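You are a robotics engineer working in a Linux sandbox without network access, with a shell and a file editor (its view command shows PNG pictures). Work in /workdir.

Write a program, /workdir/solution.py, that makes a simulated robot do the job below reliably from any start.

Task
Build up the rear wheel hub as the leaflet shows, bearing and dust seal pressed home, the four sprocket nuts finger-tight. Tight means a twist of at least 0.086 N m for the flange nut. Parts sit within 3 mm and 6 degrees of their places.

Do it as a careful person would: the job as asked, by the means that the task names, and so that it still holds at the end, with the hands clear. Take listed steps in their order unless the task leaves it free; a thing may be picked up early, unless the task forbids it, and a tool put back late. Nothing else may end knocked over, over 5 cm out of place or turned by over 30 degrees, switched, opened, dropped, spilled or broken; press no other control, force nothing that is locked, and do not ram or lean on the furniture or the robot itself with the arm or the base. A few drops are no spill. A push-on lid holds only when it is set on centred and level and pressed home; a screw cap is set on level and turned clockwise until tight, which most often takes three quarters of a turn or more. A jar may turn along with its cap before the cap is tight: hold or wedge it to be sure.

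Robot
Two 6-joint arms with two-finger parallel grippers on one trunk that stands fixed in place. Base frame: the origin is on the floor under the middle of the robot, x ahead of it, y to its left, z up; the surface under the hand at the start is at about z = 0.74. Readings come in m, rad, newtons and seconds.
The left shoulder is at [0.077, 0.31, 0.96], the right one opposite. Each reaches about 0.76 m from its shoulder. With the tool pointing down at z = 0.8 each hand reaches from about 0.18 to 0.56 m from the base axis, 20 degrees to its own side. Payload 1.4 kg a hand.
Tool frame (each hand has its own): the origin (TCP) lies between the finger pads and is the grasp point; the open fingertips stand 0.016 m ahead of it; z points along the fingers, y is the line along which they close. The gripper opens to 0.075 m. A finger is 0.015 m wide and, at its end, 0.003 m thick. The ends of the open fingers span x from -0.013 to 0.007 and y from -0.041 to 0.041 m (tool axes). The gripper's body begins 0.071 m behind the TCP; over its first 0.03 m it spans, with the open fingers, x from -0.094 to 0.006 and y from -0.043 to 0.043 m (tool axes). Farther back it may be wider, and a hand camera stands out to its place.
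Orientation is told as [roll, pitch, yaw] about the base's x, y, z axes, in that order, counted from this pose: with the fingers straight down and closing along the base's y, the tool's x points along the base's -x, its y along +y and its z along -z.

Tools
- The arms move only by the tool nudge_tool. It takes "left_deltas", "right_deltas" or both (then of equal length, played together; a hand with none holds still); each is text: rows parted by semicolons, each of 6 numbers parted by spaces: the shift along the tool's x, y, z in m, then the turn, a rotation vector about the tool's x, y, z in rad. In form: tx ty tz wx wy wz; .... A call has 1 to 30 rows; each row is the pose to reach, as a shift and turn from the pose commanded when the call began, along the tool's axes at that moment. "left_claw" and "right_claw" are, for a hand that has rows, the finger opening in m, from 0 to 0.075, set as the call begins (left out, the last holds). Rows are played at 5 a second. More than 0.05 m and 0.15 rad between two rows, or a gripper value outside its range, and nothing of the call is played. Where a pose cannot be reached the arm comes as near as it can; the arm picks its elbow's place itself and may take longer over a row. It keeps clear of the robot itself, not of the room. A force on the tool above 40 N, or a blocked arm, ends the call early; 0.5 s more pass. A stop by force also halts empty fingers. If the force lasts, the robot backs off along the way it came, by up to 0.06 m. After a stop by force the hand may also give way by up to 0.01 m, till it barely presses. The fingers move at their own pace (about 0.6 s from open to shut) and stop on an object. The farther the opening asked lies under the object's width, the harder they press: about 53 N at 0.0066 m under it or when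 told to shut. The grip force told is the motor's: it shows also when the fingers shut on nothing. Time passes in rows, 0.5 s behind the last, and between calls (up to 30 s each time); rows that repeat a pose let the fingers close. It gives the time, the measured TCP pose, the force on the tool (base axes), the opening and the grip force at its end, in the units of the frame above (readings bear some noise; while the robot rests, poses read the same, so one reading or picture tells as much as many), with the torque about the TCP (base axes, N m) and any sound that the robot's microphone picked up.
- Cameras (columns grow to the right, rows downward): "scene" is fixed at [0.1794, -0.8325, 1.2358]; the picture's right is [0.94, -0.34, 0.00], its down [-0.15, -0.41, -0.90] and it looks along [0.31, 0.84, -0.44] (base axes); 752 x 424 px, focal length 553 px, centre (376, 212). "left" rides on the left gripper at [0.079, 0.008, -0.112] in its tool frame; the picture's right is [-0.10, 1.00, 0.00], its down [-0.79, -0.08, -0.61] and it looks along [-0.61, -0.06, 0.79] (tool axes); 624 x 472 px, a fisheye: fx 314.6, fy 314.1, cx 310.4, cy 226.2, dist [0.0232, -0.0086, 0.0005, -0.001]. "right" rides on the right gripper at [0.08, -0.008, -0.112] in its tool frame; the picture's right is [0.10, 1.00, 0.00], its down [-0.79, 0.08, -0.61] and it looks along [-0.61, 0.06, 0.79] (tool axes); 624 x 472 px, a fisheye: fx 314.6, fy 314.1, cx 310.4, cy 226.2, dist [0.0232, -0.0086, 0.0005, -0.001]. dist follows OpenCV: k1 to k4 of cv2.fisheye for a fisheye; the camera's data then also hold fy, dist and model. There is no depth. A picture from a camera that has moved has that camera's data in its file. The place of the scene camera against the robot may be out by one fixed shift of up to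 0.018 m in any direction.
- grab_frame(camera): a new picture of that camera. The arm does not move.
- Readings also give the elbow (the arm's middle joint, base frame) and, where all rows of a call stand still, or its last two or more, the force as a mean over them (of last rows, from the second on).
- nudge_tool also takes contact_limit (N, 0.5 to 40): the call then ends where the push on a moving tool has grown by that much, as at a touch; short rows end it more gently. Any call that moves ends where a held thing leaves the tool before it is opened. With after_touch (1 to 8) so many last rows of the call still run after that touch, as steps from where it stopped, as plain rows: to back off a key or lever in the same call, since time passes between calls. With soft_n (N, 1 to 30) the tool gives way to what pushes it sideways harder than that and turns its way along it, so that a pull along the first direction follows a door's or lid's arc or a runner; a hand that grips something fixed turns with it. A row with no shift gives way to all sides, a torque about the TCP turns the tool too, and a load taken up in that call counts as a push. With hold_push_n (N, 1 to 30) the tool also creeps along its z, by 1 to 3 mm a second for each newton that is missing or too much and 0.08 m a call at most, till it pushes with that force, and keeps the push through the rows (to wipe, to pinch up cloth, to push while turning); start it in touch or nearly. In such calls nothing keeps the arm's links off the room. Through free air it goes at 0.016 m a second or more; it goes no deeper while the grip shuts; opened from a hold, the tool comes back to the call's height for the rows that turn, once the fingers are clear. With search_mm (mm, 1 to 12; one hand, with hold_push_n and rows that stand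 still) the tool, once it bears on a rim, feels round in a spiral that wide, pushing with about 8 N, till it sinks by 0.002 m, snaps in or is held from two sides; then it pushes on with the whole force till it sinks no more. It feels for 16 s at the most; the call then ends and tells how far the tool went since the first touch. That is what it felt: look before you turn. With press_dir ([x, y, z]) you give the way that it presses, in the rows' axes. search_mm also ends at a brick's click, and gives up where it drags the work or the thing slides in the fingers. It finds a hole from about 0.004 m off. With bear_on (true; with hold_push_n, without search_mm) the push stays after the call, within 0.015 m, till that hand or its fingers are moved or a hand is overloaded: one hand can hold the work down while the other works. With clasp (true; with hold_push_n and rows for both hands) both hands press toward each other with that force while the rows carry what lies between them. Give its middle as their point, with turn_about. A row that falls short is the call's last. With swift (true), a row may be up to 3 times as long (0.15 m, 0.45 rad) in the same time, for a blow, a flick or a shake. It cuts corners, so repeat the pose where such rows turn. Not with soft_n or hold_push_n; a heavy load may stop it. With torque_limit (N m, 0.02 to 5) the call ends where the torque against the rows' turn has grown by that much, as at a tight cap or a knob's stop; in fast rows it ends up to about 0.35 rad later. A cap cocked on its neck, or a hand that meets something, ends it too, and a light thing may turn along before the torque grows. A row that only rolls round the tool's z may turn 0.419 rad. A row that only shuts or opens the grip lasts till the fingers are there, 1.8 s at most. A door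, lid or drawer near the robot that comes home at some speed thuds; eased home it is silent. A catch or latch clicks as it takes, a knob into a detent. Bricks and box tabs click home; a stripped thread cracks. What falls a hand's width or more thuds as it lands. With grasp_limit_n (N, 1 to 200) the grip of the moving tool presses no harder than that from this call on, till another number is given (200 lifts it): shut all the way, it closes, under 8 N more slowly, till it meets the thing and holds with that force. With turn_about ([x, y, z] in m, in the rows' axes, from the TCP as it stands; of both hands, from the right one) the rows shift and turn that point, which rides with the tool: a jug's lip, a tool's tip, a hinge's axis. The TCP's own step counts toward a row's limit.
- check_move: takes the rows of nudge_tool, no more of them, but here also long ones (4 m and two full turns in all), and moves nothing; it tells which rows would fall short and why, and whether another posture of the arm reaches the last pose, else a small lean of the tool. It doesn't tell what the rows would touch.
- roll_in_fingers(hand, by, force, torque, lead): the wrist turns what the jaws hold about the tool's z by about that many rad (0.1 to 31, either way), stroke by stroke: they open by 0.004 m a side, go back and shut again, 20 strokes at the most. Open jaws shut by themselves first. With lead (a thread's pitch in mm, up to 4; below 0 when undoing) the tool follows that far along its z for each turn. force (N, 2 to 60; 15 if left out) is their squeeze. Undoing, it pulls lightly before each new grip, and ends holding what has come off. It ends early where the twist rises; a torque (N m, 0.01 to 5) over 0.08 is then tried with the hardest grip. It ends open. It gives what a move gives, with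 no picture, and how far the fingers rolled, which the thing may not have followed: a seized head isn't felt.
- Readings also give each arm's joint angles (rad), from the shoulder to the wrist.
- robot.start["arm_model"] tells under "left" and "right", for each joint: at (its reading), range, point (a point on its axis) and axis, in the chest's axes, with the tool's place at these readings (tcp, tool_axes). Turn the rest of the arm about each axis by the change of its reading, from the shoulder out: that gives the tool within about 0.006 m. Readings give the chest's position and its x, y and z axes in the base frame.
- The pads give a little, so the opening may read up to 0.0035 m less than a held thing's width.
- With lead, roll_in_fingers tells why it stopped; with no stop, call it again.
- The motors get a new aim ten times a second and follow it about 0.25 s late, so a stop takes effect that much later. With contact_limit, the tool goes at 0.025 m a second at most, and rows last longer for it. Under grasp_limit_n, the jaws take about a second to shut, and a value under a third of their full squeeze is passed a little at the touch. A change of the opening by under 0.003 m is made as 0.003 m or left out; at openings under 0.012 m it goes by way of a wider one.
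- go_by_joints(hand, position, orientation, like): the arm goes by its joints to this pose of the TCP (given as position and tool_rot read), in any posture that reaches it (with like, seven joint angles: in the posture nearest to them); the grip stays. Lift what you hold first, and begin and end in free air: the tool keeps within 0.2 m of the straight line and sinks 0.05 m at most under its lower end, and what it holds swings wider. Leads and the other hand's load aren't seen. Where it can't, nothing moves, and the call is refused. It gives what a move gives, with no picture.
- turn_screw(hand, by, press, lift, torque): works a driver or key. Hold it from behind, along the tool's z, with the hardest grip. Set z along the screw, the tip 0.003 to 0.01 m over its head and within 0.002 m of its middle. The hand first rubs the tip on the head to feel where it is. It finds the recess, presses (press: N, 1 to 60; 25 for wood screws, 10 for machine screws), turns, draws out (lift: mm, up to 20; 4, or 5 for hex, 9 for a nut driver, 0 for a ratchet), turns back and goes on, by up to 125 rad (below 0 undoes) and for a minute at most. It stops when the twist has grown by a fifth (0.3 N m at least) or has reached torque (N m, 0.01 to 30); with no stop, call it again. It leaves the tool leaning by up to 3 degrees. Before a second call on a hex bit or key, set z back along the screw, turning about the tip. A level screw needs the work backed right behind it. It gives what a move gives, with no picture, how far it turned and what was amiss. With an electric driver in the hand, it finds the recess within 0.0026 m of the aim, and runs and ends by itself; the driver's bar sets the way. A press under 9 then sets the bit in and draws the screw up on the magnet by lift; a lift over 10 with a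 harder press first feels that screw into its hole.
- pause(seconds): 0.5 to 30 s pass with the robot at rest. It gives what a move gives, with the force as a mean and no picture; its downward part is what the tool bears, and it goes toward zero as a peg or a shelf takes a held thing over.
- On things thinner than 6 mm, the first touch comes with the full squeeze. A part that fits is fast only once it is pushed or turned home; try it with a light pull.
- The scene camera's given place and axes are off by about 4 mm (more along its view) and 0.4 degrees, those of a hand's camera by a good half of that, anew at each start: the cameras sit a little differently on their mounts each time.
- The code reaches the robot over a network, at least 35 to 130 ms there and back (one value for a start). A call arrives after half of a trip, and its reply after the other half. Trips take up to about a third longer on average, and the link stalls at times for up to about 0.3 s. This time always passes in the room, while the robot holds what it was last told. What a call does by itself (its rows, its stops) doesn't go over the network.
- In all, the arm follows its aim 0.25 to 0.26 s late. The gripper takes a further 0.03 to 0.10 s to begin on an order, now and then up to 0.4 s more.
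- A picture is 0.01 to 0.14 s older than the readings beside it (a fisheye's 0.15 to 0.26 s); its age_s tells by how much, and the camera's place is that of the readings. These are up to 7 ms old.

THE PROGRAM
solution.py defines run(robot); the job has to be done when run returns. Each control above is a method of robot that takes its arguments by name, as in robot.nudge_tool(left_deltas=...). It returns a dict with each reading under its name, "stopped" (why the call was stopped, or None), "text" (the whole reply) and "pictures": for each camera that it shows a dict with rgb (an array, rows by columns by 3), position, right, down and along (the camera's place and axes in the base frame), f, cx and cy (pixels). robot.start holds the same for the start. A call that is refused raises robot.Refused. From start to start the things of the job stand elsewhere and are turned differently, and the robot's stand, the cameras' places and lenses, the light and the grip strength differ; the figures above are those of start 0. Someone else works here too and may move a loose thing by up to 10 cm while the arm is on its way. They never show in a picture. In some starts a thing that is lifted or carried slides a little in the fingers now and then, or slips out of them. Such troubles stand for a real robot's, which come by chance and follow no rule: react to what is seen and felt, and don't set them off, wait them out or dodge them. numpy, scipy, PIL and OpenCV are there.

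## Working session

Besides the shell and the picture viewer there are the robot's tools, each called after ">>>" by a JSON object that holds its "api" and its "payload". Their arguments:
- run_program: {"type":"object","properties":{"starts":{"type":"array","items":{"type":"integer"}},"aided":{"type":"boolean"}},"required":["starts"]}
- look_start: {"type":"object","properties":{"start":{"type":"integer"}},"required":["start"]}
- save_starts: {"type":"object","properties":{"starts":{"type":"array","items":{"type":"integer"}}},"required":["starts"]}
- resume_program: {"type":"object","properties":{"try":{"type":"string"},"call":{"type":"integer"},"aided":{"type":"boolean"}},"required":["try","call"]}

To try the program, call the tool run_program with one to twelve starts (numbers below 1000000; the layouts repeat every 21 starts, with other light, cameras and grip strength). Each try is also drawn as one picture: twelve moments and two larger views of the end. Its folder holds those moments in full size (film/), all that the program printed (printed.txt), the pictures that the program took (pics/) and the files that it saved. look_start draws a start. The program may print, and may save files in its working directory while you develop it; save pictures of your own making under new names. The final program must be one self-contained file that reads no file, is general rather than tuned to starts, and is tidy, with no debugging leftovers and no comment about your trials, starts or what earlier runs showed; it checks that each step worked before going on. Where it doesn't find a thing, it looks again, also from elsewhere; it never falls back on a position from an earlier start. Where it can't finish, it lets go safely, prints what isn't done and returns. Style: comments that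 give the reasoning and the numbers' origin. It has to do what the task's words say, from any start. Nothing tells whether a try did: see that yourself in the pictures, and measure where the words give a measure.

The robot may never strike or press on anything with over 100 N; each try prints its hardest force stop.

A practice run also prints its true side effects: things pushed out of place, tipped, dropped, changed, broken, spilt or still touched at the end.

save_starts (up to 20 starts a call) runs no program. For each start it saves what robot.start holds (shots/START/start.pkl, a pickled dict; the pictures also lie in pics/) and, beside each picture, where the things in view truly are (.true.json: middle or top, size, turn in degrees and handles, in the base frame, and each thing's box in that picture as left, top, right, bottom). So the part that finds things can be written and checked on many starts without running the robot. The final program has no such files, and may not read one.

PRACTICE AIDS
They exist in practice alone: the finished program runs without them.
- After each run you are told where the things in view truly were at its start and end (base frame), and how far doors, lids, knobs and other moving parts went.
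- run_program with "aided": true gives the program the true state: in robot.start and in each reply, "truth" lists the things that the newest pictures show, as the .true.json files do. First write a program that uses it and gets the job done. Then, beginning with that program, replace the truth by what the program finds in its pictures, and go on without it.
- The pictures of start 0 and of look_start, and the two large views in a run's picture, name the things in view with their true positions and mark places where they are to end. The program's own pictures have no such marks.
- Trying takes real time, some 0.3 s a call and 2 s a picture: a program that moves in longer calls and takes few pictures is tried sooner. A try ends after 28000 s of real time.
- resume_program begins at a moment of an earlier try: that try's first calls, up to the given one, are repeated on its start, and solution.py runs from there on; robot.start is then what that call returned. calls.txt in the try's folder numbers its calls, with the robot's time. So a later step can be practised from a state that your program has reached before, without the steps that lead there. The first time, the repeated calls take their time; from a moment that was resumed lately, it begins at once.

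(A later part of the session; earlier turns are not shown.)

```bash
cd /workdir && ls && wc -l src/* && ls runs | tail -30
```

```text
__pycache__
an1.py
crop.py
dev
mont.py
pics
runs
shots
solution.py
src
src_ctx5
src_ctx8
src_old
start0
v
    98 src/a_geometry.py
   169 src/b_shapes.py
   188 src/c_view.py
   200 src/d_arm.py
   322 src/e_bench.py
   309 src/f_hand.py
   657 src/g_job.py
  1943 total
039_start3
039_start4
039_start5
039_start6
040_start12
040_start13
040_start18
040_start2
040_start3
040_start4
040_start5
040_start6
041_start24
041_start26
041_start27
041_start28
041_start29
041_start30
041_start32
041_start33
041_start34
041_start36
041_start37
041_start38
043_start13
043_start24
043_start3
043_start45
043_start55
043_start66
```

```bash
cd /workdir && sed -n 1,330p src/g_job*
```

```text
# ---------------------------------------------------------------- the job

Plan = collections.namedtuple("Plan", "cost hand part grasp width goal")
# Heights of a part's foot over that of its base (the hub, later the carrier), in mm: at home, resting on the rim of its
# hole, where it is let down to, and below which it may be let go, if no more than `astray`. Small parts first feel for
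# the rim, `aside` from the hole. The seal's rubber clings to the rim while it is held, and drops in once it is let go.
Seat = collections.namedtuple("Seat", "home rim low inside aside astray", defaults=(0, 4))
SEATS = {TUBES: Seat(15, 49.7, 42, 46.5, 5), BEARINGS: Seat(50, 61.5, 56, 60.4, 5), DAMPERS: Seat(38, 62, 46, 57),
         CARRIERS: Seat(45.5, 61.5, 45, 50), SPROCKETS: Seat(24.3, 41, 38, 39.7), NUTS: Seat(30.3, 41, 37, 39.9, 6.5),
         SEALS: Seat(29, 37, 32, 38.5, astray=1.3), COLLARS: Seat(29, 36, 29, 33, 5)}
HOVER = 5.5                      # how many mm over the rim a part is lined up
# A hole takes a part from 1.5 mm off. If the pictures mislead by more, landing at these shifts makes up for it.
DITHER = np.array([(0, 0), (0, 0), (1.3, 0), (-1.3, 0), (0, 1.3), (0, -1.3)]) * MM
POCKETS = [turn(z=yaw + np.pi / 4) @ shift(POCKET * MM) for yaw in QUARTERS]
CROSSWISE = [shift(*np.array(STUDS[index]) * MM) for index in (0, 2, 1, 3)]
SURVEY = [(0.4, 0.45), (0.64, 0.45), (0.68, 0.16), (0.54, 0.02), (0.4, 0.13)]     # places to look at, on each hand's side
NUT_RANGE = 0.42                 # within this of a shoulder, upright fingers reach all studs of the hub
PITCH, STROKE, NUT_CLAW = 1.25 * MM, 120 * DEG, 22 * MM
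# How far apart the fingertips stand to press on a part, and the forces that they try. Above 40 N the robot stops.
PRESSES = {TUBES: (0.012, (3, 6)), BEARINGS: (0.027, (4, 10, 16, 22, 28, 34, 38)), DAMPERS: (0.03, (3, 6)), CARRIERS: (0.042, (4, 10, 16)),
           SPROCKETS: (0.06, (3, 6)), SEALS: (0.028, (4, 10, 16, 22, 28, 34, 38)), COLLARS: (0.014, (3, 8, 14))}


class Job:
    def __init__(self, robot):
        self.bench, readings = Bench(), dict(robot.start)
        self.refusal = robot.Refused
        self.hands = [Hand(robot, side, readings, self.bench) for side in SHOULDERS]
        self.base = None             # the part that the next ones are lined up with
        self.base_yaw = 0.0          # its turn as last seen with nothing in the way
        self.base_seen = True        # whether the last look at it found it
        self.site = None             # where the hub is to be built up
        self.rack = None             # where the sprocket's rack is, and where the sprocket is to be drawn to
        self.pending = None          # a part that has been put in but may not be home yet, and its place

    def use(self, hand):
        """Gets the other hand out of the way."""
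        for other in self.hands:
            if other is not hand:
                other.park()
        return hand

    def nearest_hand(self, place):
        return min(self.hands, key=lambda hand: hand.range(place))

    # -- getting to know the arms and the bench

    def get_bearings(self):
        self.bench.parts, calibration, views = [], Calibration(self.hands), []
        for hand in self.hands:
            views += [self.use(hand).look_at((x, y * np.sign(SHOULDERS[hand.side][1]), TABLE), (0.33, 0.38, 0.44)) for x, y in SURVEY]
        for view in views[::2]:
            calibration.add_fingers(view)
        hub = self.spot_hub(views, calibration)
        for hand in self.hands[::-1]:
            views += self.circle_hub(self.use(hand), hub, calibration)
        self.map_bench(views, hub)
        # Parts to both sides of the hub extend the calibration over the bench.
        for part in self.bench.all(CARRIERS) + self.bench.all(DAMPERS):
            for view in self.bench.best_views(views, part.kind, part.pose, part)[:8]:
                fit = self.bench.refine(view, part.shape, part.pose, spread(10, 10, 5, 8), 8, part)
                if fit.match > SURE:
                    calibration.add(view, fit, part)
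        misses = calibration.solve()
        LOG("cal", np.percentile(misses, (50, 75, 90, 100)), len(misses))
        # With six values each, sightings that agree have squared misses of up to some 20.
        if np.percentile(misses, 85) > 50:
            raise Setback("the pictures don't agree on where the arms are")
        self.map_bench(views, hub)
        LOG("missing", [kind.name for kind in self.bench.missing()], self.bench.leaflet)

    def spot_hub(self, views, calibration):
        """Finds the hub while the cameras' places are still degrees off."""
        found = []
        for view in sorted(views, key=lambda view: abs(view.eye[1])):
            for _, guess in itertools.islice(self.bench.patches([view], HUBS), 4):
                if self.bench.best_views([view], HUBS, guess):
                    found.append((view.seek(HUB, guess, 30), view))
            if found and max(fit.match for fit, _ in found) > SURE:
                fit, view = max(found, key=lambda pair: pair[0].match)
                self.base = Part(HUBS, fit.pose)
                self.bench.parts.append(self.base)
                calibration.add(view, fit, self.base)
                calibration.solve()
                return self.base
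        raise Setback("the hub isn't to be seen")

    def circle_hub(self, hand, hub, calibration):
        """Looks at the hub from postures that differ as much as they can, and calibrates the arm on it."""
        for farthest, lean in ((0.3, 0.65), (0.35, 0.75), (0.45, 0.85)):
            poses = hand.vantages(hub.pose[:3, 3] + 0.05 * UP, np.arange(0.2, farthest + 0.01, 0.05), (-1.1, -0.55, 0, 0.55, 1.1), (-0.8, 0, 0.8))
            poses = poses[(poses[:, 2, 3] > TABLE + 0.135) & (poses[:, 2, 2] < -np.cos(lean))]
            if len(poses) > 15:
                break
        joints, order, views = hand.solve(poses) * [2, 2, 2, 1.5, 1.5, 0.7], [0], []
        while len(order) < min(8, len(poses)):
            order.append(length(joints[:, None] - joints[order]).min(axis=1).argmax())
        for pose in poses[sorted(order, key=lambda index: joints[index, 5]) if len(poses) else []]:
            hand.travel(pose, 0.05, rest=4)
            view = hand.look()
            fit = view.seek(HUB, hub.pose, 60)
            LOG("circle", hand.side, fit.match, offset(hub.pose, fit.pose))
            if fit.match > SURE:
                calibration.add(view, fit, hub)
                calibration.add_fingers(view)
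                calibration.solve()
                views.append(view)
        if len(views) < 3:
            raise Setback("too few views of the hub")
        return views

    def map_bench(self, views, hub):
        for view in views:
            view.locate()
        self.bench.parts = [hub]
        self.bench.chart(views)
        self.bench.search(views)
        self.rack = next(([part.pose[:2, 3]] * 2 for part in self.bench.all(SPROCKETS)), None)

    def look_for(self, kind, count, last=None, looks=30):
        """Looks until so many parts of a kind are known: where one was last or may be, then ever farther away."""
        anywhere = [np.array([x, y]) for x in (0.4, 0.55, 0.7) for y in np.arange(-0.6, 0.55, 0.16)]
        anywhere.sort(key=lambda place: -self.bench.gaps(place) if last is None else length(place - last))
        views, seen = [], []
        while len(self.bench.all(kind)) < count:
            hints = [place for _, which, place in sorted(self.bench.hints, key=lambda hint: -hint[0])
                     if which is kind and (last is None or length(place - last) < 0.2)]
            places = [place for place in [last] + hints + anywhere if place is not None and all(length(place - done) > 0.04 for done in seen)]
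            if not places or len(seen) == looks:
                return False
            seen.append(places[0])
            try:
                views.append(self.use(self.nearest_hand(places[0])).look_at((*places[0], TABLE)))
            except Setback as setback:
                print("Setback:", setback)
                continue
            self.bench.review(views[-1])
            self.bench.search(views[-3:])
            LOG("find", kind.name, places[0], [kind.name for kind in self.bench.missing()])
        return True

    def look_for_lost(self):
        """A part that lies where it isn't known might be knocked over, so it is looked for at once."""
        while self.bench.lost:
            kind, place = self.bench.lost.pop()
            self.look_for(kind, min(len(self.bench.all(kind)) + 1, kind.count), place, 6)

    def find(self, kind):
        """The parts of a kind that are still to be fitted; at least one."""
        self.look_for_lost()
        if not self.look_for(kind, sum(part.fitted for part in self.bench.all(kind)) + 1):
            raise Setback(f"no {kind.name} is to be found")
        return [part for part in self.bench.all(kind) if not part.fitted]

    # -- making room

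    def in_the_way(self, sites):
        """For each loose part: whether it keeps the hub from being drawn to each of these sites."""
        start, blocking = self.base.pose[:2, 3], {}
        for part in self.bench.parts:
            if part is not self.base:
                gaps = [np.minimum(off_line(disc[:2], start, sites) - 0.012, length(sites - disc[:2]) - 0.02) - disc[2] for disc in part.discs()]
                blocking[part] = np.min(gaps, axis=0) < HUBS.radius
        return blocking

    def choose_site(self):
        """A place where one hand reaches all studs upright and the other as much as can be, with few parts in the way."""
        main = self.nearest_hand(np.mean([part.pose[:2, 3] for part in self.bench.parts if part.kind in (HUBS, NUTS, CARRIERS, SPROCKETS)], axis=0))
        other = self.hands[1 - self.hands.index(main)]
        sites, margins = GRID[::2, ::2][self.bench.margin[::2, ::2] > 0.06], self.bench.margin[::2, ::2][self.bench.margin[::2, ::2] > 0.06]
        costs = (200 * np.maximum(main.range(sites) - NUT_RANGE + 0.005, 0) + 25 * np.maximum(other.range(sites) - 0.46, 0)
                 + 60 * np.maximum(0.08 - margins, 0) + 2 * length(sites - self.base.pose[:2, 3]))
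        costs += sum(blocks * (1 + part.kind.weight / 3) for part, blocks in self.in_the_way(sites).items())
        self.site = sites[costs.argmin()]
        LOG("site", self.site, costs.min(), self.base.pose[:2, 3])

    def spots(self, part):
        """Free places for a part in all its turns, as costs and poses; those near the hub's site cost least."""
        # A part that is tipped out needs room to fall.
        places, radius = GRID[::8, ::8], part.kind.radius + 0.02 * bool(part.kind.flips)
        room = np.minimum(self.bench.gaps(places, part), off_line(places, self.base.pose[:2, 3], self.site) - HUBS.radius - 0.015) - radius
        if self.rack is not None and part.kind is not SPROCKETS:
            room = np.minimum(room, off_line(places, *self.rack) - radius - 0.11)
        edge, way = self.bench.margin[::8, ::8] - radius, length(places - part.pose[:2, 3])
        far = np.min([hand.range(places) + max(hand.range(self.site) - 0.48, 0) * 2 for hand in self.hands], axis=0)
        costs = 6 * np.maximum(far - 0.44, 0) + 15 * np.maximum(0.05 - room, 0) + 10 * np.maximum(0.05 - edge, 0) + 0.5 * way
        free = (room > 0.02) & (edge > 0.012) & (way > 0.04) & (far < 0.68)
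        spins = ALL_TURNS[::2]
        return np.repeat(costs[free], len(spins)), np.array([upright((*place, TABLE)) @ spins for place in places[free]]).reshape(-1, 4, 4)

    def plans(self, hands, part, starts, goals, extra=0, leans=LEANS, rough=False):
        """From each pose in `starts`, the easiest way to take a part and bring it to one of the goals, which may cost `extra`.

        For a part that is slid, each goal is a row of poses along its way.
        """
        ways = goals.reshape(len(goals), -1, 4, 4)
        grasps, widths, leans, prices = part.kind.grasps(leans, rough)
        # A part that has to be taken off the hub again can't keep the fingers clear of the hub.
        but = [part] + [other for other in self.bench.parts if other.fitted and part.level > TABLE]
        plans = [Plan(np.inf, *[None] * 5)] * len(starts)
        for hand in hands:
            def taking(picks):
                poses = starts[:, None] @ grasps[picks]
                return hand.effort(poses, widths[picks] + GAP, 0.03, *but) + 0.4 * hand.blinded(poses, *but)

            def putting(picks):
                return (hand.effort(ways[:, :, None] @ grasps[picks], widths[picks] + 0.01, 0.02, *but).max(axis=1).T + extra).T

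            # The end with the fewer poses tells which grasps of each lean are worth trying at the other.
            costs = prices + (taking if len(starts) < len(goals) else putting)(slice(None)).min(axis=0)
            few = 200 // max(len(starts), len(goals)) + 3
            picks = [index for value in set(leans) for index in np.argsort(np.where(leans == value, costs, np.inf))[:few]
                     if leans[index] == value and np.isfinite(costs[index])]
            if picks:
                ends = putting(picks)
                for start, totals in enumerate(taking(picks) + prices[picks] + ends.min(axis=0)):
                    best = totals.argmin()
                    if totals[best] < plans[start].cost:
                        plans[start] = Plan(totals[best], hand, part, grasps[picks[best]], widths[picks[best]], ways[ends[:, best].argmin(), -1])
        return plans

    def best_move(self, part, goals, costs, leans):
        """The easiest plan that takes a part to one of many goals, trying the cheapest goals first."""
        starts = part.pose @ part.kind.likenesses() if part.kind.flips else part.pose[None]
        for best in np.array_split(costs.argsort(), len(costs) // 500 + 1) if len(costs) else []:
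            plan, start = min(zip(self.plans(self.hands, part, starts, goals[best], costs[best], leans, rough=True), starts), key=lambda pair: pair[0].cost)
            if plan.hand:
                part.pose = start
                return plan
        return None

    def slide(self, part, goals, costs):
        """Drags a heavy part to one of these goals that no other part keeps it from. Returns whether there was a way."""
        runs = offset(part.pose, goals) * [1, 1, 0, 0, 0, 1]
        ways = np.array([[moved(part.pose, run * share) for share in (0.25, 0.5, 0.75, 1)] for run in runs])
        room = min(self.bench.gaps(part.pose[:2, 3], part), part.kind.radius + 0.008)
        free = self.bench.gaps(ways[..., :2, 3], part).min(axis=1) > room - MM
        plan = self.best_move(part, ways[free], costs[free], LEANS)
        if plan:
            LOG("drag", plan)
            self.use(plan.hand).take(part, plan.grasp, plan.width)
            plan.hand.drag(plan.goal)
        return bool(plan)

    def set_aside(self, part, onward=None, depth=2):
        """Moves a part to a free place from where `onward` costs little, and turns it over if it has fallen.

        If it can't be lifted, it is dragged or raked nearer, or its nearest neighbour is moved.
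        """
        costs, goals = self.spots(part)
        if part.kind.flips:
            flipped = np.concatenate([shift(z=2 * MM) @ goals @ flip for flip in part.kind.flips])
            plan = self.best_move(part, flipped, np.add.outer(np.linspace(0, 0.5, len(part.kind.flips)), costs).ravel(), FLIP_LEANS)
            if plan:
                LOG("flip", plan)
                self.use(plan.hand).take(part, plan.grasp, plan.width)
                return plan.hand.tip_out(plan.goal)
        elif onward and len(goals):
            # A light part may get there in several moves.
            costs += np.minimum([plan.cost for plan in onward(part, goals)], np.inf if part.kind is SPROCKETS else 2.5) * 1.5
        plan, hand = self.best_move(part, goals, costs, part.kind.leans), self.nearest_hand(part.pose[:2, 3])
        if plan:
            LOG("ferry", plan)
            self.use(plan.hand).take(part, plan.grasp, plan.width)
            return plan.hand.set_down(plan.goal)
        lane = [part.pose[:2, 3]] * 2
        if part.kind is SPROCKETS and len(goals):
            unturned = abs(offset(part.pose, goals)[:, 5]) < 0.3
            if self.slide(part, goals[unturned], costs[unturned]):
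                return None
            lane = self.rack = [lane[0], goals[costs.argmin(), :2, 3]]
        elif hand.range(lane[0]) > 0.62 and self.use(hand).rake(part):
            return None
        gaps = {other: off_line(other.pose[:2, 3], *lane) - other.kind.radius for other in self.bench.parts
                if other is not part and other is not self.base and not other.fitted}
        # What lies farther off than the hand is long can't be what hinders it.
        if not depth or min(gaps.values(), default=1) > part.kind.radius + 0.15:
            raise Setback(f"no way to take the {part.kind.name}")
        return self.set_aside(min(gaps, key=gaps.get), None, depth - 1)

    def draw_hub_near(self):
        """The hub stands beyond the reach of upright fingers, so it is slid to the front of the bench."""
        self.base, = self.find(HUBS)
        self.choose_site()
        hub, tolerance = self.base, 8 * MM
        for _ in range(14):
            self.look_for_lost()
            blocking = [part for part, blocks in self.in_the_way(self.site).items() if blocks]
            if length(hub.pose[:2, 3] - self.site) < tolerance:
                hub.fitted = True
                return
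            if blocking:
                self.set_aside(min(blocking, key=lambda part: part.kind.weight + part.pose[0, 3]))
                continue
            yaws = np.arange(-2, 3) * 0.3
            # The soft arm trails by some 7 mm as it drags.
            way, tolerance = self.site - hub.pose[:2, 3], tolerance + 3 * MM
            goals = np.array([upright((*self.site + way / length(way) * 7 * MM, TABLE), yaw_of(hub.pose) + yaw) for yaw in yaws])
            if not self.slide(hub, goals, 0.3 * abs(yaws)):
                raise Setback("no way to take hold of the hub")
        raise Setback("the hub doesn't get to its place")

    # -- putting parts in

    def fitted(self):
        return [part for part in self.bench.parts if part.fitted]

    def see_base(self, view, pixels, *held):
        """Takes the base's pose from a view, and that of the parts on it along with it."""
        base, fitted = self.base, self.fitted()
        riders = [part for part in fitted if part is not base and (part.kind is not SPROCKETS or base.shape is not CROWN)]

        def others(pose):
            change = pose @ inverse(base.pose)
            return [(part.shape, change @ part.pose) for part in riders] + self.bench.around(pose, *fitted) + list(held)

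        def fitting(start):
            return view.fit(base.shape, start, spread(3, 2, 0.6, 0.5 if held else 3), others(start), reach=5)

        # A held part hides the studs or ribs that tell the turn.
        guess = upright((*base.pose[:2, 3], base.level), self.base_yaw if held else yaw_of(base.pose))
        fit = best_fit(map(fitting, (guess, view.slide(base.shape, guess, pixels, others(guess)))))
        if not held:
            if fit.match < DOUBTFUL + 0.1:
                fit = best_fit([fit, view.seek(base.shape, guess, 130)])
            fits = [fit] + [fitting(upright((*fit.pose[:2, 3], base.level), yaw_of(guess) + yaw)) for yaw in QUARTER_TURN]
            # Ribs or studs that match add at least 0.05; where they are covered, the turn is let be.
            fit = max(fits, key=lambda fit: fit.match - 0.025 * (abs(offset(guess, fit.pose)[5]) > 3 * DEG))
```

```bash
cd /workdir && sed -n 330,660p src/g_job*
```

```text
            fit = max(fits, key=lambda fit: fit.match - 0.025 * (abs(offset(guess, fit.pose)[5]) > 3 * DEG))
        LOG("base", view, fit, others(fit.pose), held)
        self.base_seen = fit.match > DOUBTFUL
        if not self.base_seen:
            raise Setback("the hub isn't where it was")
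        self.base_yaw = self.base_yaw if held else yaw_of(fit.pose)
        change = fit.pose @ inverse(base.pose)
        for part in fitted:
            part.pose = change @ part.pose

    def visit(self, hand, pose, opening):
        """Looks at the base from above this pose of the tool in its frame. The two arms see it some millimetres apart."""
        pose = self.use(hand).climb(self.base.pose @ pose, self.bench.skyline() + 0.02)[-1]
        hand.travel(pose, opening, rest=4)
        view = hand.look()
        self.see_base(view, 25)
        return view

    def fetch(self, kind, places, hands, leans):
        """Takes a part that can go to one of these places on the base. Returns the hand, and the place as the part will have it."""
        hover = shift(z=(SEATS[kind].rim + HOVER) * MM)
        spins = ALL_TURNS if kind is NUTS else kind.likenesses()

        def onward(part, starts):
            return self.plans(hands, part, starts, np.concatenate([self.base.pose @ place @ hover @ spins for place in places]), leans=leans)

        for _ in range(7):
            loose = self.find(kind)
            plan = min((onward(part, part.pose[None])[0] for part in loose if part.kind is kind), key=lambda plan: plan.cost, default=None)
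            if plan and plan.cost < 1.0:
                LOG("fetch", plan)
                goal = inverse(self.base.pose) @ plan.goal
                self.visit(plan.hand, goal @ plan.grasp, SHUT)
                plan.hand.take(plan.part, plan.grasp, plan.width)
                return plan.hand, goal @ inverse(hover)
            self.set_aside(min(loose, key=lambda part: length(part.pose[:2, 3] - self.site)), onward)
        raise Setback(f"no way to bring the {kind.name}")

    def gauge(self, hand, place, pixels=5, view=None):
        """From one view: the held part's shift and turn from its place."""
        view = view or hand.look()
        held = hand.see_held(view, *self.bench.around(self.base.pose))
        self.see_base(view, pixels, (hand.part.shape, held.pose))
        miss = offset(np.eye(4), inverse(self.base.pose @ place) @ held.pose)
        LOG("gauge", miss, held, view, hand)
        return miss

    def land(self, hand, place, height, low):
        """Lets the held part down from one height over its place to another, and has it bear lightly on what it meets."""
        hand.creep(shift(z=low - height) @ hand.pose())
        hand.bear(2.5)
        return self.gauge(hand, place)

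    def touch_off(self, hand, place):
        """A picture gives a small part's direction well and its range poorly. Resting it on the rim, whose height is known, mends that."""
        seat = SEATS[hand.part.kind]
        hand.arrive(self.base.pose @ place @ shift(z=(seat.rim + HOVER + 2) * MM) @ inverse(hand.grip) @ shift(y=seat.aside * MM))
        miss = self.land(hand, place, self.gauge(hand, place)[2], (seat.rim - 3) * MM)
        excess, ray = miss[2] - seat.rim * MM, hand.grip[:3, 3] - hand.mount()[:3, 3]
        LOG("touch", excess / MM)
        if abs(excess) < 5 * MM and abs(length(miss[:2]) - seat.aside * MM) < 3.5 * MM:
            hand.grip = shift(*ray * excess / -(hand.pose()[2, :3] @ ray)) @ hand.grip

    def line_up(self, hand, place):
        """Brings the held part over a place. Friction scatters the arrivals by a millimetre, so it takes a few."""
        kind = hand.part.kind
        hover, keyed = (SEATS[kind].rim + HOVER) * MM, kind.turns and kind is not NUTS
        for tolerance in np.array([0.6, 0.7, 0.8, 1.0, 1.2, 1.5, 2, 3]) * MM:
            hand.arrive(self.base.pose @ place @ shift(z=hover) @ inverse(hand.grip))
            miss = self.gauge(hand, place)
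            if length(miss[:2]) + keyed * abs(miss[5]) * 0.02 < tolerance and abs(miss[2] - hover) < 4 * MM:
                return miss
        raise Setback(f"the {kind.name} doesn't line up")

    def lower(self, hand, place):
        """Lets the held part down until it is seen to have gone into its place."""
        kind, seat = hand.part.kind, SEATS[hand.part.kind]
        if seat.aside:
            self.touch_off(hand, place)
        drift = np.zeros(2)
        for dither in DITHER:
            target = place @ shift(*dither - drift)
            above = self.line_up(hand, target)
            below = self.land(hand, target, above[2], seat.low * MM)
            if below[2] < seat.inside * MM and length(below[:2] + dither - drift) < seat.astray * MM:
                return
            # The soft arm slips sideways as it lands, and does so alike the next time.
            drift += 0.7 * (np.clip(below[:2] - above[:2], -2.5 * MM, 2.5 * MM) - drift)
        raise Setback(f"the {kind.name} doesn't go in")

    def put_in(self, hand, place):
        """Brings the held part to its place and lets go of it there."""
        seat = SEATS[hand.part.kind]
        for each in self.hands:
            each.snapped = False
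        self.gauge(hand, place, 25, hand.carry_over(self.base.pose @ place @ shift(z=(seat.rim + HOVER) * MM)))
        try:
            self.lower(hand, place)
        except Setback:
            # What slips out of the fingers this near its place is first looked for in it.
            if not hand.slipped():
                raise
        hand.part.fitted, self.pending = True, (hand.part, place)
        hand.let_go(self.base.pose @ place @ shift(z=seat.home * MM))
        hand.rise()

    # -- getting parts home

    def height_of(self, view):
        """How far above home the part that was last put in sits; None, if it doesn't show."""
        part, place = self.pending
        home, others = self.base.pose @ place @ shift(z=SEATS[part.kind].home * MM), self.bench.around(part.pose, part)
        yaws, doubt = (NUTS.yaws(), spread(0.4, 2, 1.5, 10)) if part.kind is NUTS else ([0], spread(0.4, 2, 1.5, 1))
        fits = [view.fit(part.shape, home @ upright((0, 0, lift * MM), yaw), doubt, others)
                for lift in np.arange(0, SEATS[part.kind].rim - SEATS[part.kind].home + 2, 2.5) for yaw in yaws]
        fit = best_fit(fits)
        height = (inverse(home) @ fit.pose)[2, 3]
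        LOG("height", part, height, fit, view)
        if fit.match > DOUBTFUL:
            part.pose = fit.pose
            return height
        return None

    def check(self, hand, pose):
        """The height of the part that was last put in, seen from above this pose of the tool; if need be from other sides."""
        for roll in (0, 0.7, -0.7):
            if roll == 0 or hand.slack(self.base.pose @ shift(z=0.03) @ pose @ turn(z=roll)) > 0.05:
                height = self.height_of(self.visit(hand, pose @ turn(z=roll), SHUT))
                if height is not None:
                    return height
        return self.miss_pending()

    def miss_pending(self):
        (part, _), self.pending = self.pending, None
        self.bench.lose(part)
        raise Setback(f"the {part.kind.name} isn't in its place")

    def pressing(self, top, opening, spins):
        """The hand and the pose of its tool, in the base's frame, that set the fingertips most upright on this point of it."""
        poses = np.array([top @ spin @ tool_pose((0, 0, 0), 0, lean) @ shift(z=-TIPS) for lean in LEANS[:7] for spin in spins])
        costs = np.array([hand.effort(shift(z=0.02) @ self.base.pose @ poses, opening, 0.015, *self.fitted()) + 3 * length(poses[:, :2, 2])
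                          + 0.3 * hand.parked() for hand in self.hands])
        if np.isinf(costs.min()):
            raise Setback("no way to press")
        side, best = np.unravel_index(costs.argmin(), costs.shape)
        return self.hands[side], poses[best]

    def press(self, hand, pose, opening, forces, proud=0.0):
        """Presses with the tool at this pose on the base, harder and harder until it snaps. Returns how far above it the tool stays.

        The part may stand higher than that by `proud`.
        """
        hand.travel(shift(z=proud + 0.015) @ self.base.pose @ pose, opening, rest=0)
        hand.arrive(shift(z=proud + 8 * MM) @ self.base.pose @ pose)
        hand.creep(shift(z=-2 * MM) @ self.base.pose @ pose)
        for force in forces:
            stop = hand.bear(force)
            LOG("press", force, hand.snapped, offset(self.base.pose @ pose, hand.pose()))
            if stop or hand.snapped:
                break
        hand.bear(2)
        view = hand.look()
        self.see_base(view, 10)
        height = apply(inverse(self.base.pose) @ view.tool, (0, 0, TIPS))[2] - apply(pose, (0, 0, TIPS))[2]
        LOG("tips", height / MM)
        hand.bear(0)
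        hand.rise()
        return height

    def seat(self, kind, places):
        """Puts a part of this kind into one of these places, and sees that it is home."""
        if not self.pending:
            self.put_in(*self.fetch(kind, places, self.hands, kind.leans[:4 if kind is SEALS else 6]))
        part, place = self.pending
        opening, forces = PRESSES[kind]
        top = place @ shift(z=SEATS[kind].home * MM + part.shape.height)
        hand, pose = self.pressing(top, opening, ALL_TURNS[::12] if kind is DAMPERS else ALL_TURNS)
        felt = np.inf
        for attempt in range(4):
            if kind is DAMPERS:
                # Black in a dark pocket shows its height poorly, and it often hangs on a rib: it is pushed down and felt for.
                self.visit(hand, pose, SHUT)
                felt = self.press(hand, pose, opening, np.multiply(forces, 1 + attempt / 2), 0.02)
                if felt < -6 * MM:
                    self.miss_pending()
                home, part.pose = felt < 2.5 * MM, self.base.pose @ place @ shift(z=SEATS[kind].home * MM + felt * (felt > 2.5 * MM))
            else:
                # A picture gives a small part's height only to 3 mm; the fingertips that have pressed on it do better.
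                # A push fit stands only 1 mm proud before it is pressed: its snap tells, or else the hardest push.
                height = self.check(hand, pose)
                fast = kind not in (BEARINGS, SEALS) or attempt > 1 or any(each.snapped for each in self.hands)
                home = fast and (height < 3 * MM or felt < 3.5 * MM)
                if not home and attempt < 3:
                    felt = height + self.press(hand, shift(z=height) @ pose, opening, forces)
            if home:
                self.pending = None
                return part
        part.fitted, part.level, self.pending = False, part.pose[2, 3], None
        raise Setback(f"the {kind.name} doesn't sit right, and has to come out again")

    def fit_damper(self):
        filled = [part.pose[:2, 3] for part in self.bench.all(DAMPERS) if part.fitted]
        self.seat(DAMPERS, [place for place in POCKETS if all(length((self.base.pose @ place)[:2, 3] - at) > 0.02 for at in filled)])

    def fit_carrier(self):
        self.base = self.seat(CARRIERS, [np.eye(4)])
        self.base.level = TABLE + SEATS[CARRIERS].home * MM

    def fit_sprocket(self):
        self.seat(SPROCKETS, [np.eye(4)])
        self.base.shape = CROWN

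    def fit_nut(self, stud):
        """Sets a nut on a stud and runs it down, a third of a turn a stroke."""
        hand, at, home = self.nearest_hand(self.base.pose[:2, 3]), (self.base.pose @ stud)[:3, 3], SEATS[NUTS].home * MM
        # A stroke is centred on the middle of the wrist's roll. There the arm reaches least far, and may need a little lean.
        ahead = heading(at - SHOULDERS[hand.side])
        lean = next((lean for lean in LEANS[:3] if hand.slack(tool_pose(at + 0.075 * UP, ahead, lean)) > 0.1), LEANS[3])
        start = stud @ turn(z=ahead + STROKE / 2 - yaw_of(self.base.pose))
        if not self.pending:
            self.fetch(NUTS, [stud], [hand], (lean,))
            self.put_in(hand, start @ turn(z=-heading(-inverse(hand.grip)[:3, 0])))
        grasp = tool_pose((0, 0, home + 5.5 * MM), 0, lean) @ shift(z=-TIPS)

        def swept(share):
            """The tool's pose when so much of a stroke is done."""
            return self.base.pose @ start @ upright((0, 0, max(height - share * PITCH / 3, 0)), -share * STROKE) @ grasp

        height = self.check(hand, start @ grasp)
        hand.travel(shift(z=0.02) @ swept(0), NUT_CLAW, rest=0)
        hand.arrive(swept(0))
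        trim = np.zeros(3)
        for count in range(1, 31):
            tight = self.twist(hand, swept)
            if not 9.5 * MM < hand.opening() < 18 * MM:
                raise Setback("the fingers miss the nut")
            if tight:
                hand.work_jaws(NUT_CLAW)
                hand.rise()
                if self.check(hand, start @ grasp) > 3.5 * MM:
                    raise Setback("the nut is tight before it is down")
                self.pending = None
                return
            height -= PITCH / 3
            back = [hand.solve(shift(*trim * min(2 - 2 * share, 1)) @ swept(share)) for share in np.r_[np.linspace(1, 0, 17)[1:], 0]]
            hand.move([hand.aim] * 2 + hand.through(back, 0.02), NUT_CLAW)
            # Friction and sag leave the way back some millimetres short, alike each time.
            trim = np.clip(trim + 0.5 * offset(hand.pose(), swept(0))[:3], -5 * MM, 5 * MM)
            LOG("stroke", count, height, offset(swept(0), hand.pose()))
            if count % 3 == 0:
                view = hand.look()
                self.see_base(view, 15)
                height = self.height_of(view) or height
        raise Setback("the nut doesn't run down")

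    @staticmethod
    def twist(hand, swept):
        """One stroke with the fingers shut. Returns whether the nut has become tight."""
        shares = np.r_[np.linspace(0, 1, 17)[1:], 1]
        path = [hand.aim] * 3 + hand.through([hand.solve(swept(share)) for share in shares], 0.02)
        while hand.play(path, 0, torque_limit=0.15):
            # The roll joint gives 0.1 rad per N m and has 0.1 N m of friction: a lag of 0.033 rad is a twist of over 0.2 N m.
            here = hand.pose()
            for angle in np.arange(1, 13) * 0.025:
                hand.move([hand.solve(here @ turn(z=angle))] * 2, 0)
                LOG("lag", angle, (hand.aim - hand.joints())[5], hand.readings[hand.side + "_wrist_torque"][2])
                if (hand.aim - hand.joints())[5] > 0.033:
                    return True
            done = offset(hand.pose(), swept(0))[5] / STROKE
            path = hand.through([hand.solve(swept(share)) for share in shares if share > done], 0.02)
        return False

    # -- carrying on after setbacks

    def recover(self):
        """Frees the hands (a part that is still held is stood on the bench), and looks for what got lost."""
        for hand in self.hands:
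            part = hand.part
            if part and (hand.slipped() or (hand.pose() @ hand.grip)[2, 3] < TABLE + 0.015):
                self.bench.lose(hand.let_go(hand.pose() @ hand.grip))
            elif part:
                hand.rise()
                costs, goals = self.spots(part)
                hand.set_down(goals[(costs + hand.effort(goals @ inverse(hand.grip), hand.width + 0.01, 0.02)).argmin()])
                # It may not have gone in because it isn't what it was taken for, or not that way up.
                self.bench.lose(part)
            elif hand.readings[hand.side + "_grip_force"] > 3:
                hand.work_jaws(hand.opening() + GAP)
            hand.rise()
        if not self.base_seen:
            # From 0.35 m the search in one picture covers the 0.1 m by which someone may have moved it.
            place = self.base.pose[:3, 3]
            self.see_base(self.use(self.nearest_hand(place[:2])).look_at(place, (0.35, 0.42, 0.3)), 25)
        self.look_for_lost()

    def persevere(self, step):
        """Does a step, with fresh tries after setbacks. Returns whether it got done."""
        for _ in range(7):
            try:
                self.recover()
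                step()
                return True
            except (Setback, self.refusal) as setback:
                print("Setback:", setback)
        return False

    def withdraw(self):
        for hand in self.hands:
            hand.park()

    def steps(self):
        """The leaflet's steps, in its order."""
        centre = [np.eye(4)]
        return ([("finding the parts", self.get_bearings), ("drawing the hub near", self.draw_hub_near),
                 ("distance tube", lambda: self.seat(TUBES, centre)), ("bearing", lambda: self.seat(BEARINGS, centre))]
                + [(f"damper {number}", self.fit_damper) for number in (1, 2, 3, 4)]
                + [("carrier", self.fit_carrier), ("sprocket", self.fit_sprocket)]
                + [(f"nut {number}", functools.partial(self.fit_nut, stud)) for number, stud in enumerate(CROSSWISE, 1)]
                + [("dust seal", lambda: self.seat(SEALS, centre)), ("collar", lambda: self.seat(COLLARS, centre))])


def run(robot):
    job = Job(robot)
    left = job.steps()
    while left and job.persevere(left[0][1]):
        print("Done:", left.pop(0)[0])
    job.persevere(job.withdraw)
    print("Not done: " + ", ".join(name for name, _ in left) if left else "The hub is built up.")
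```

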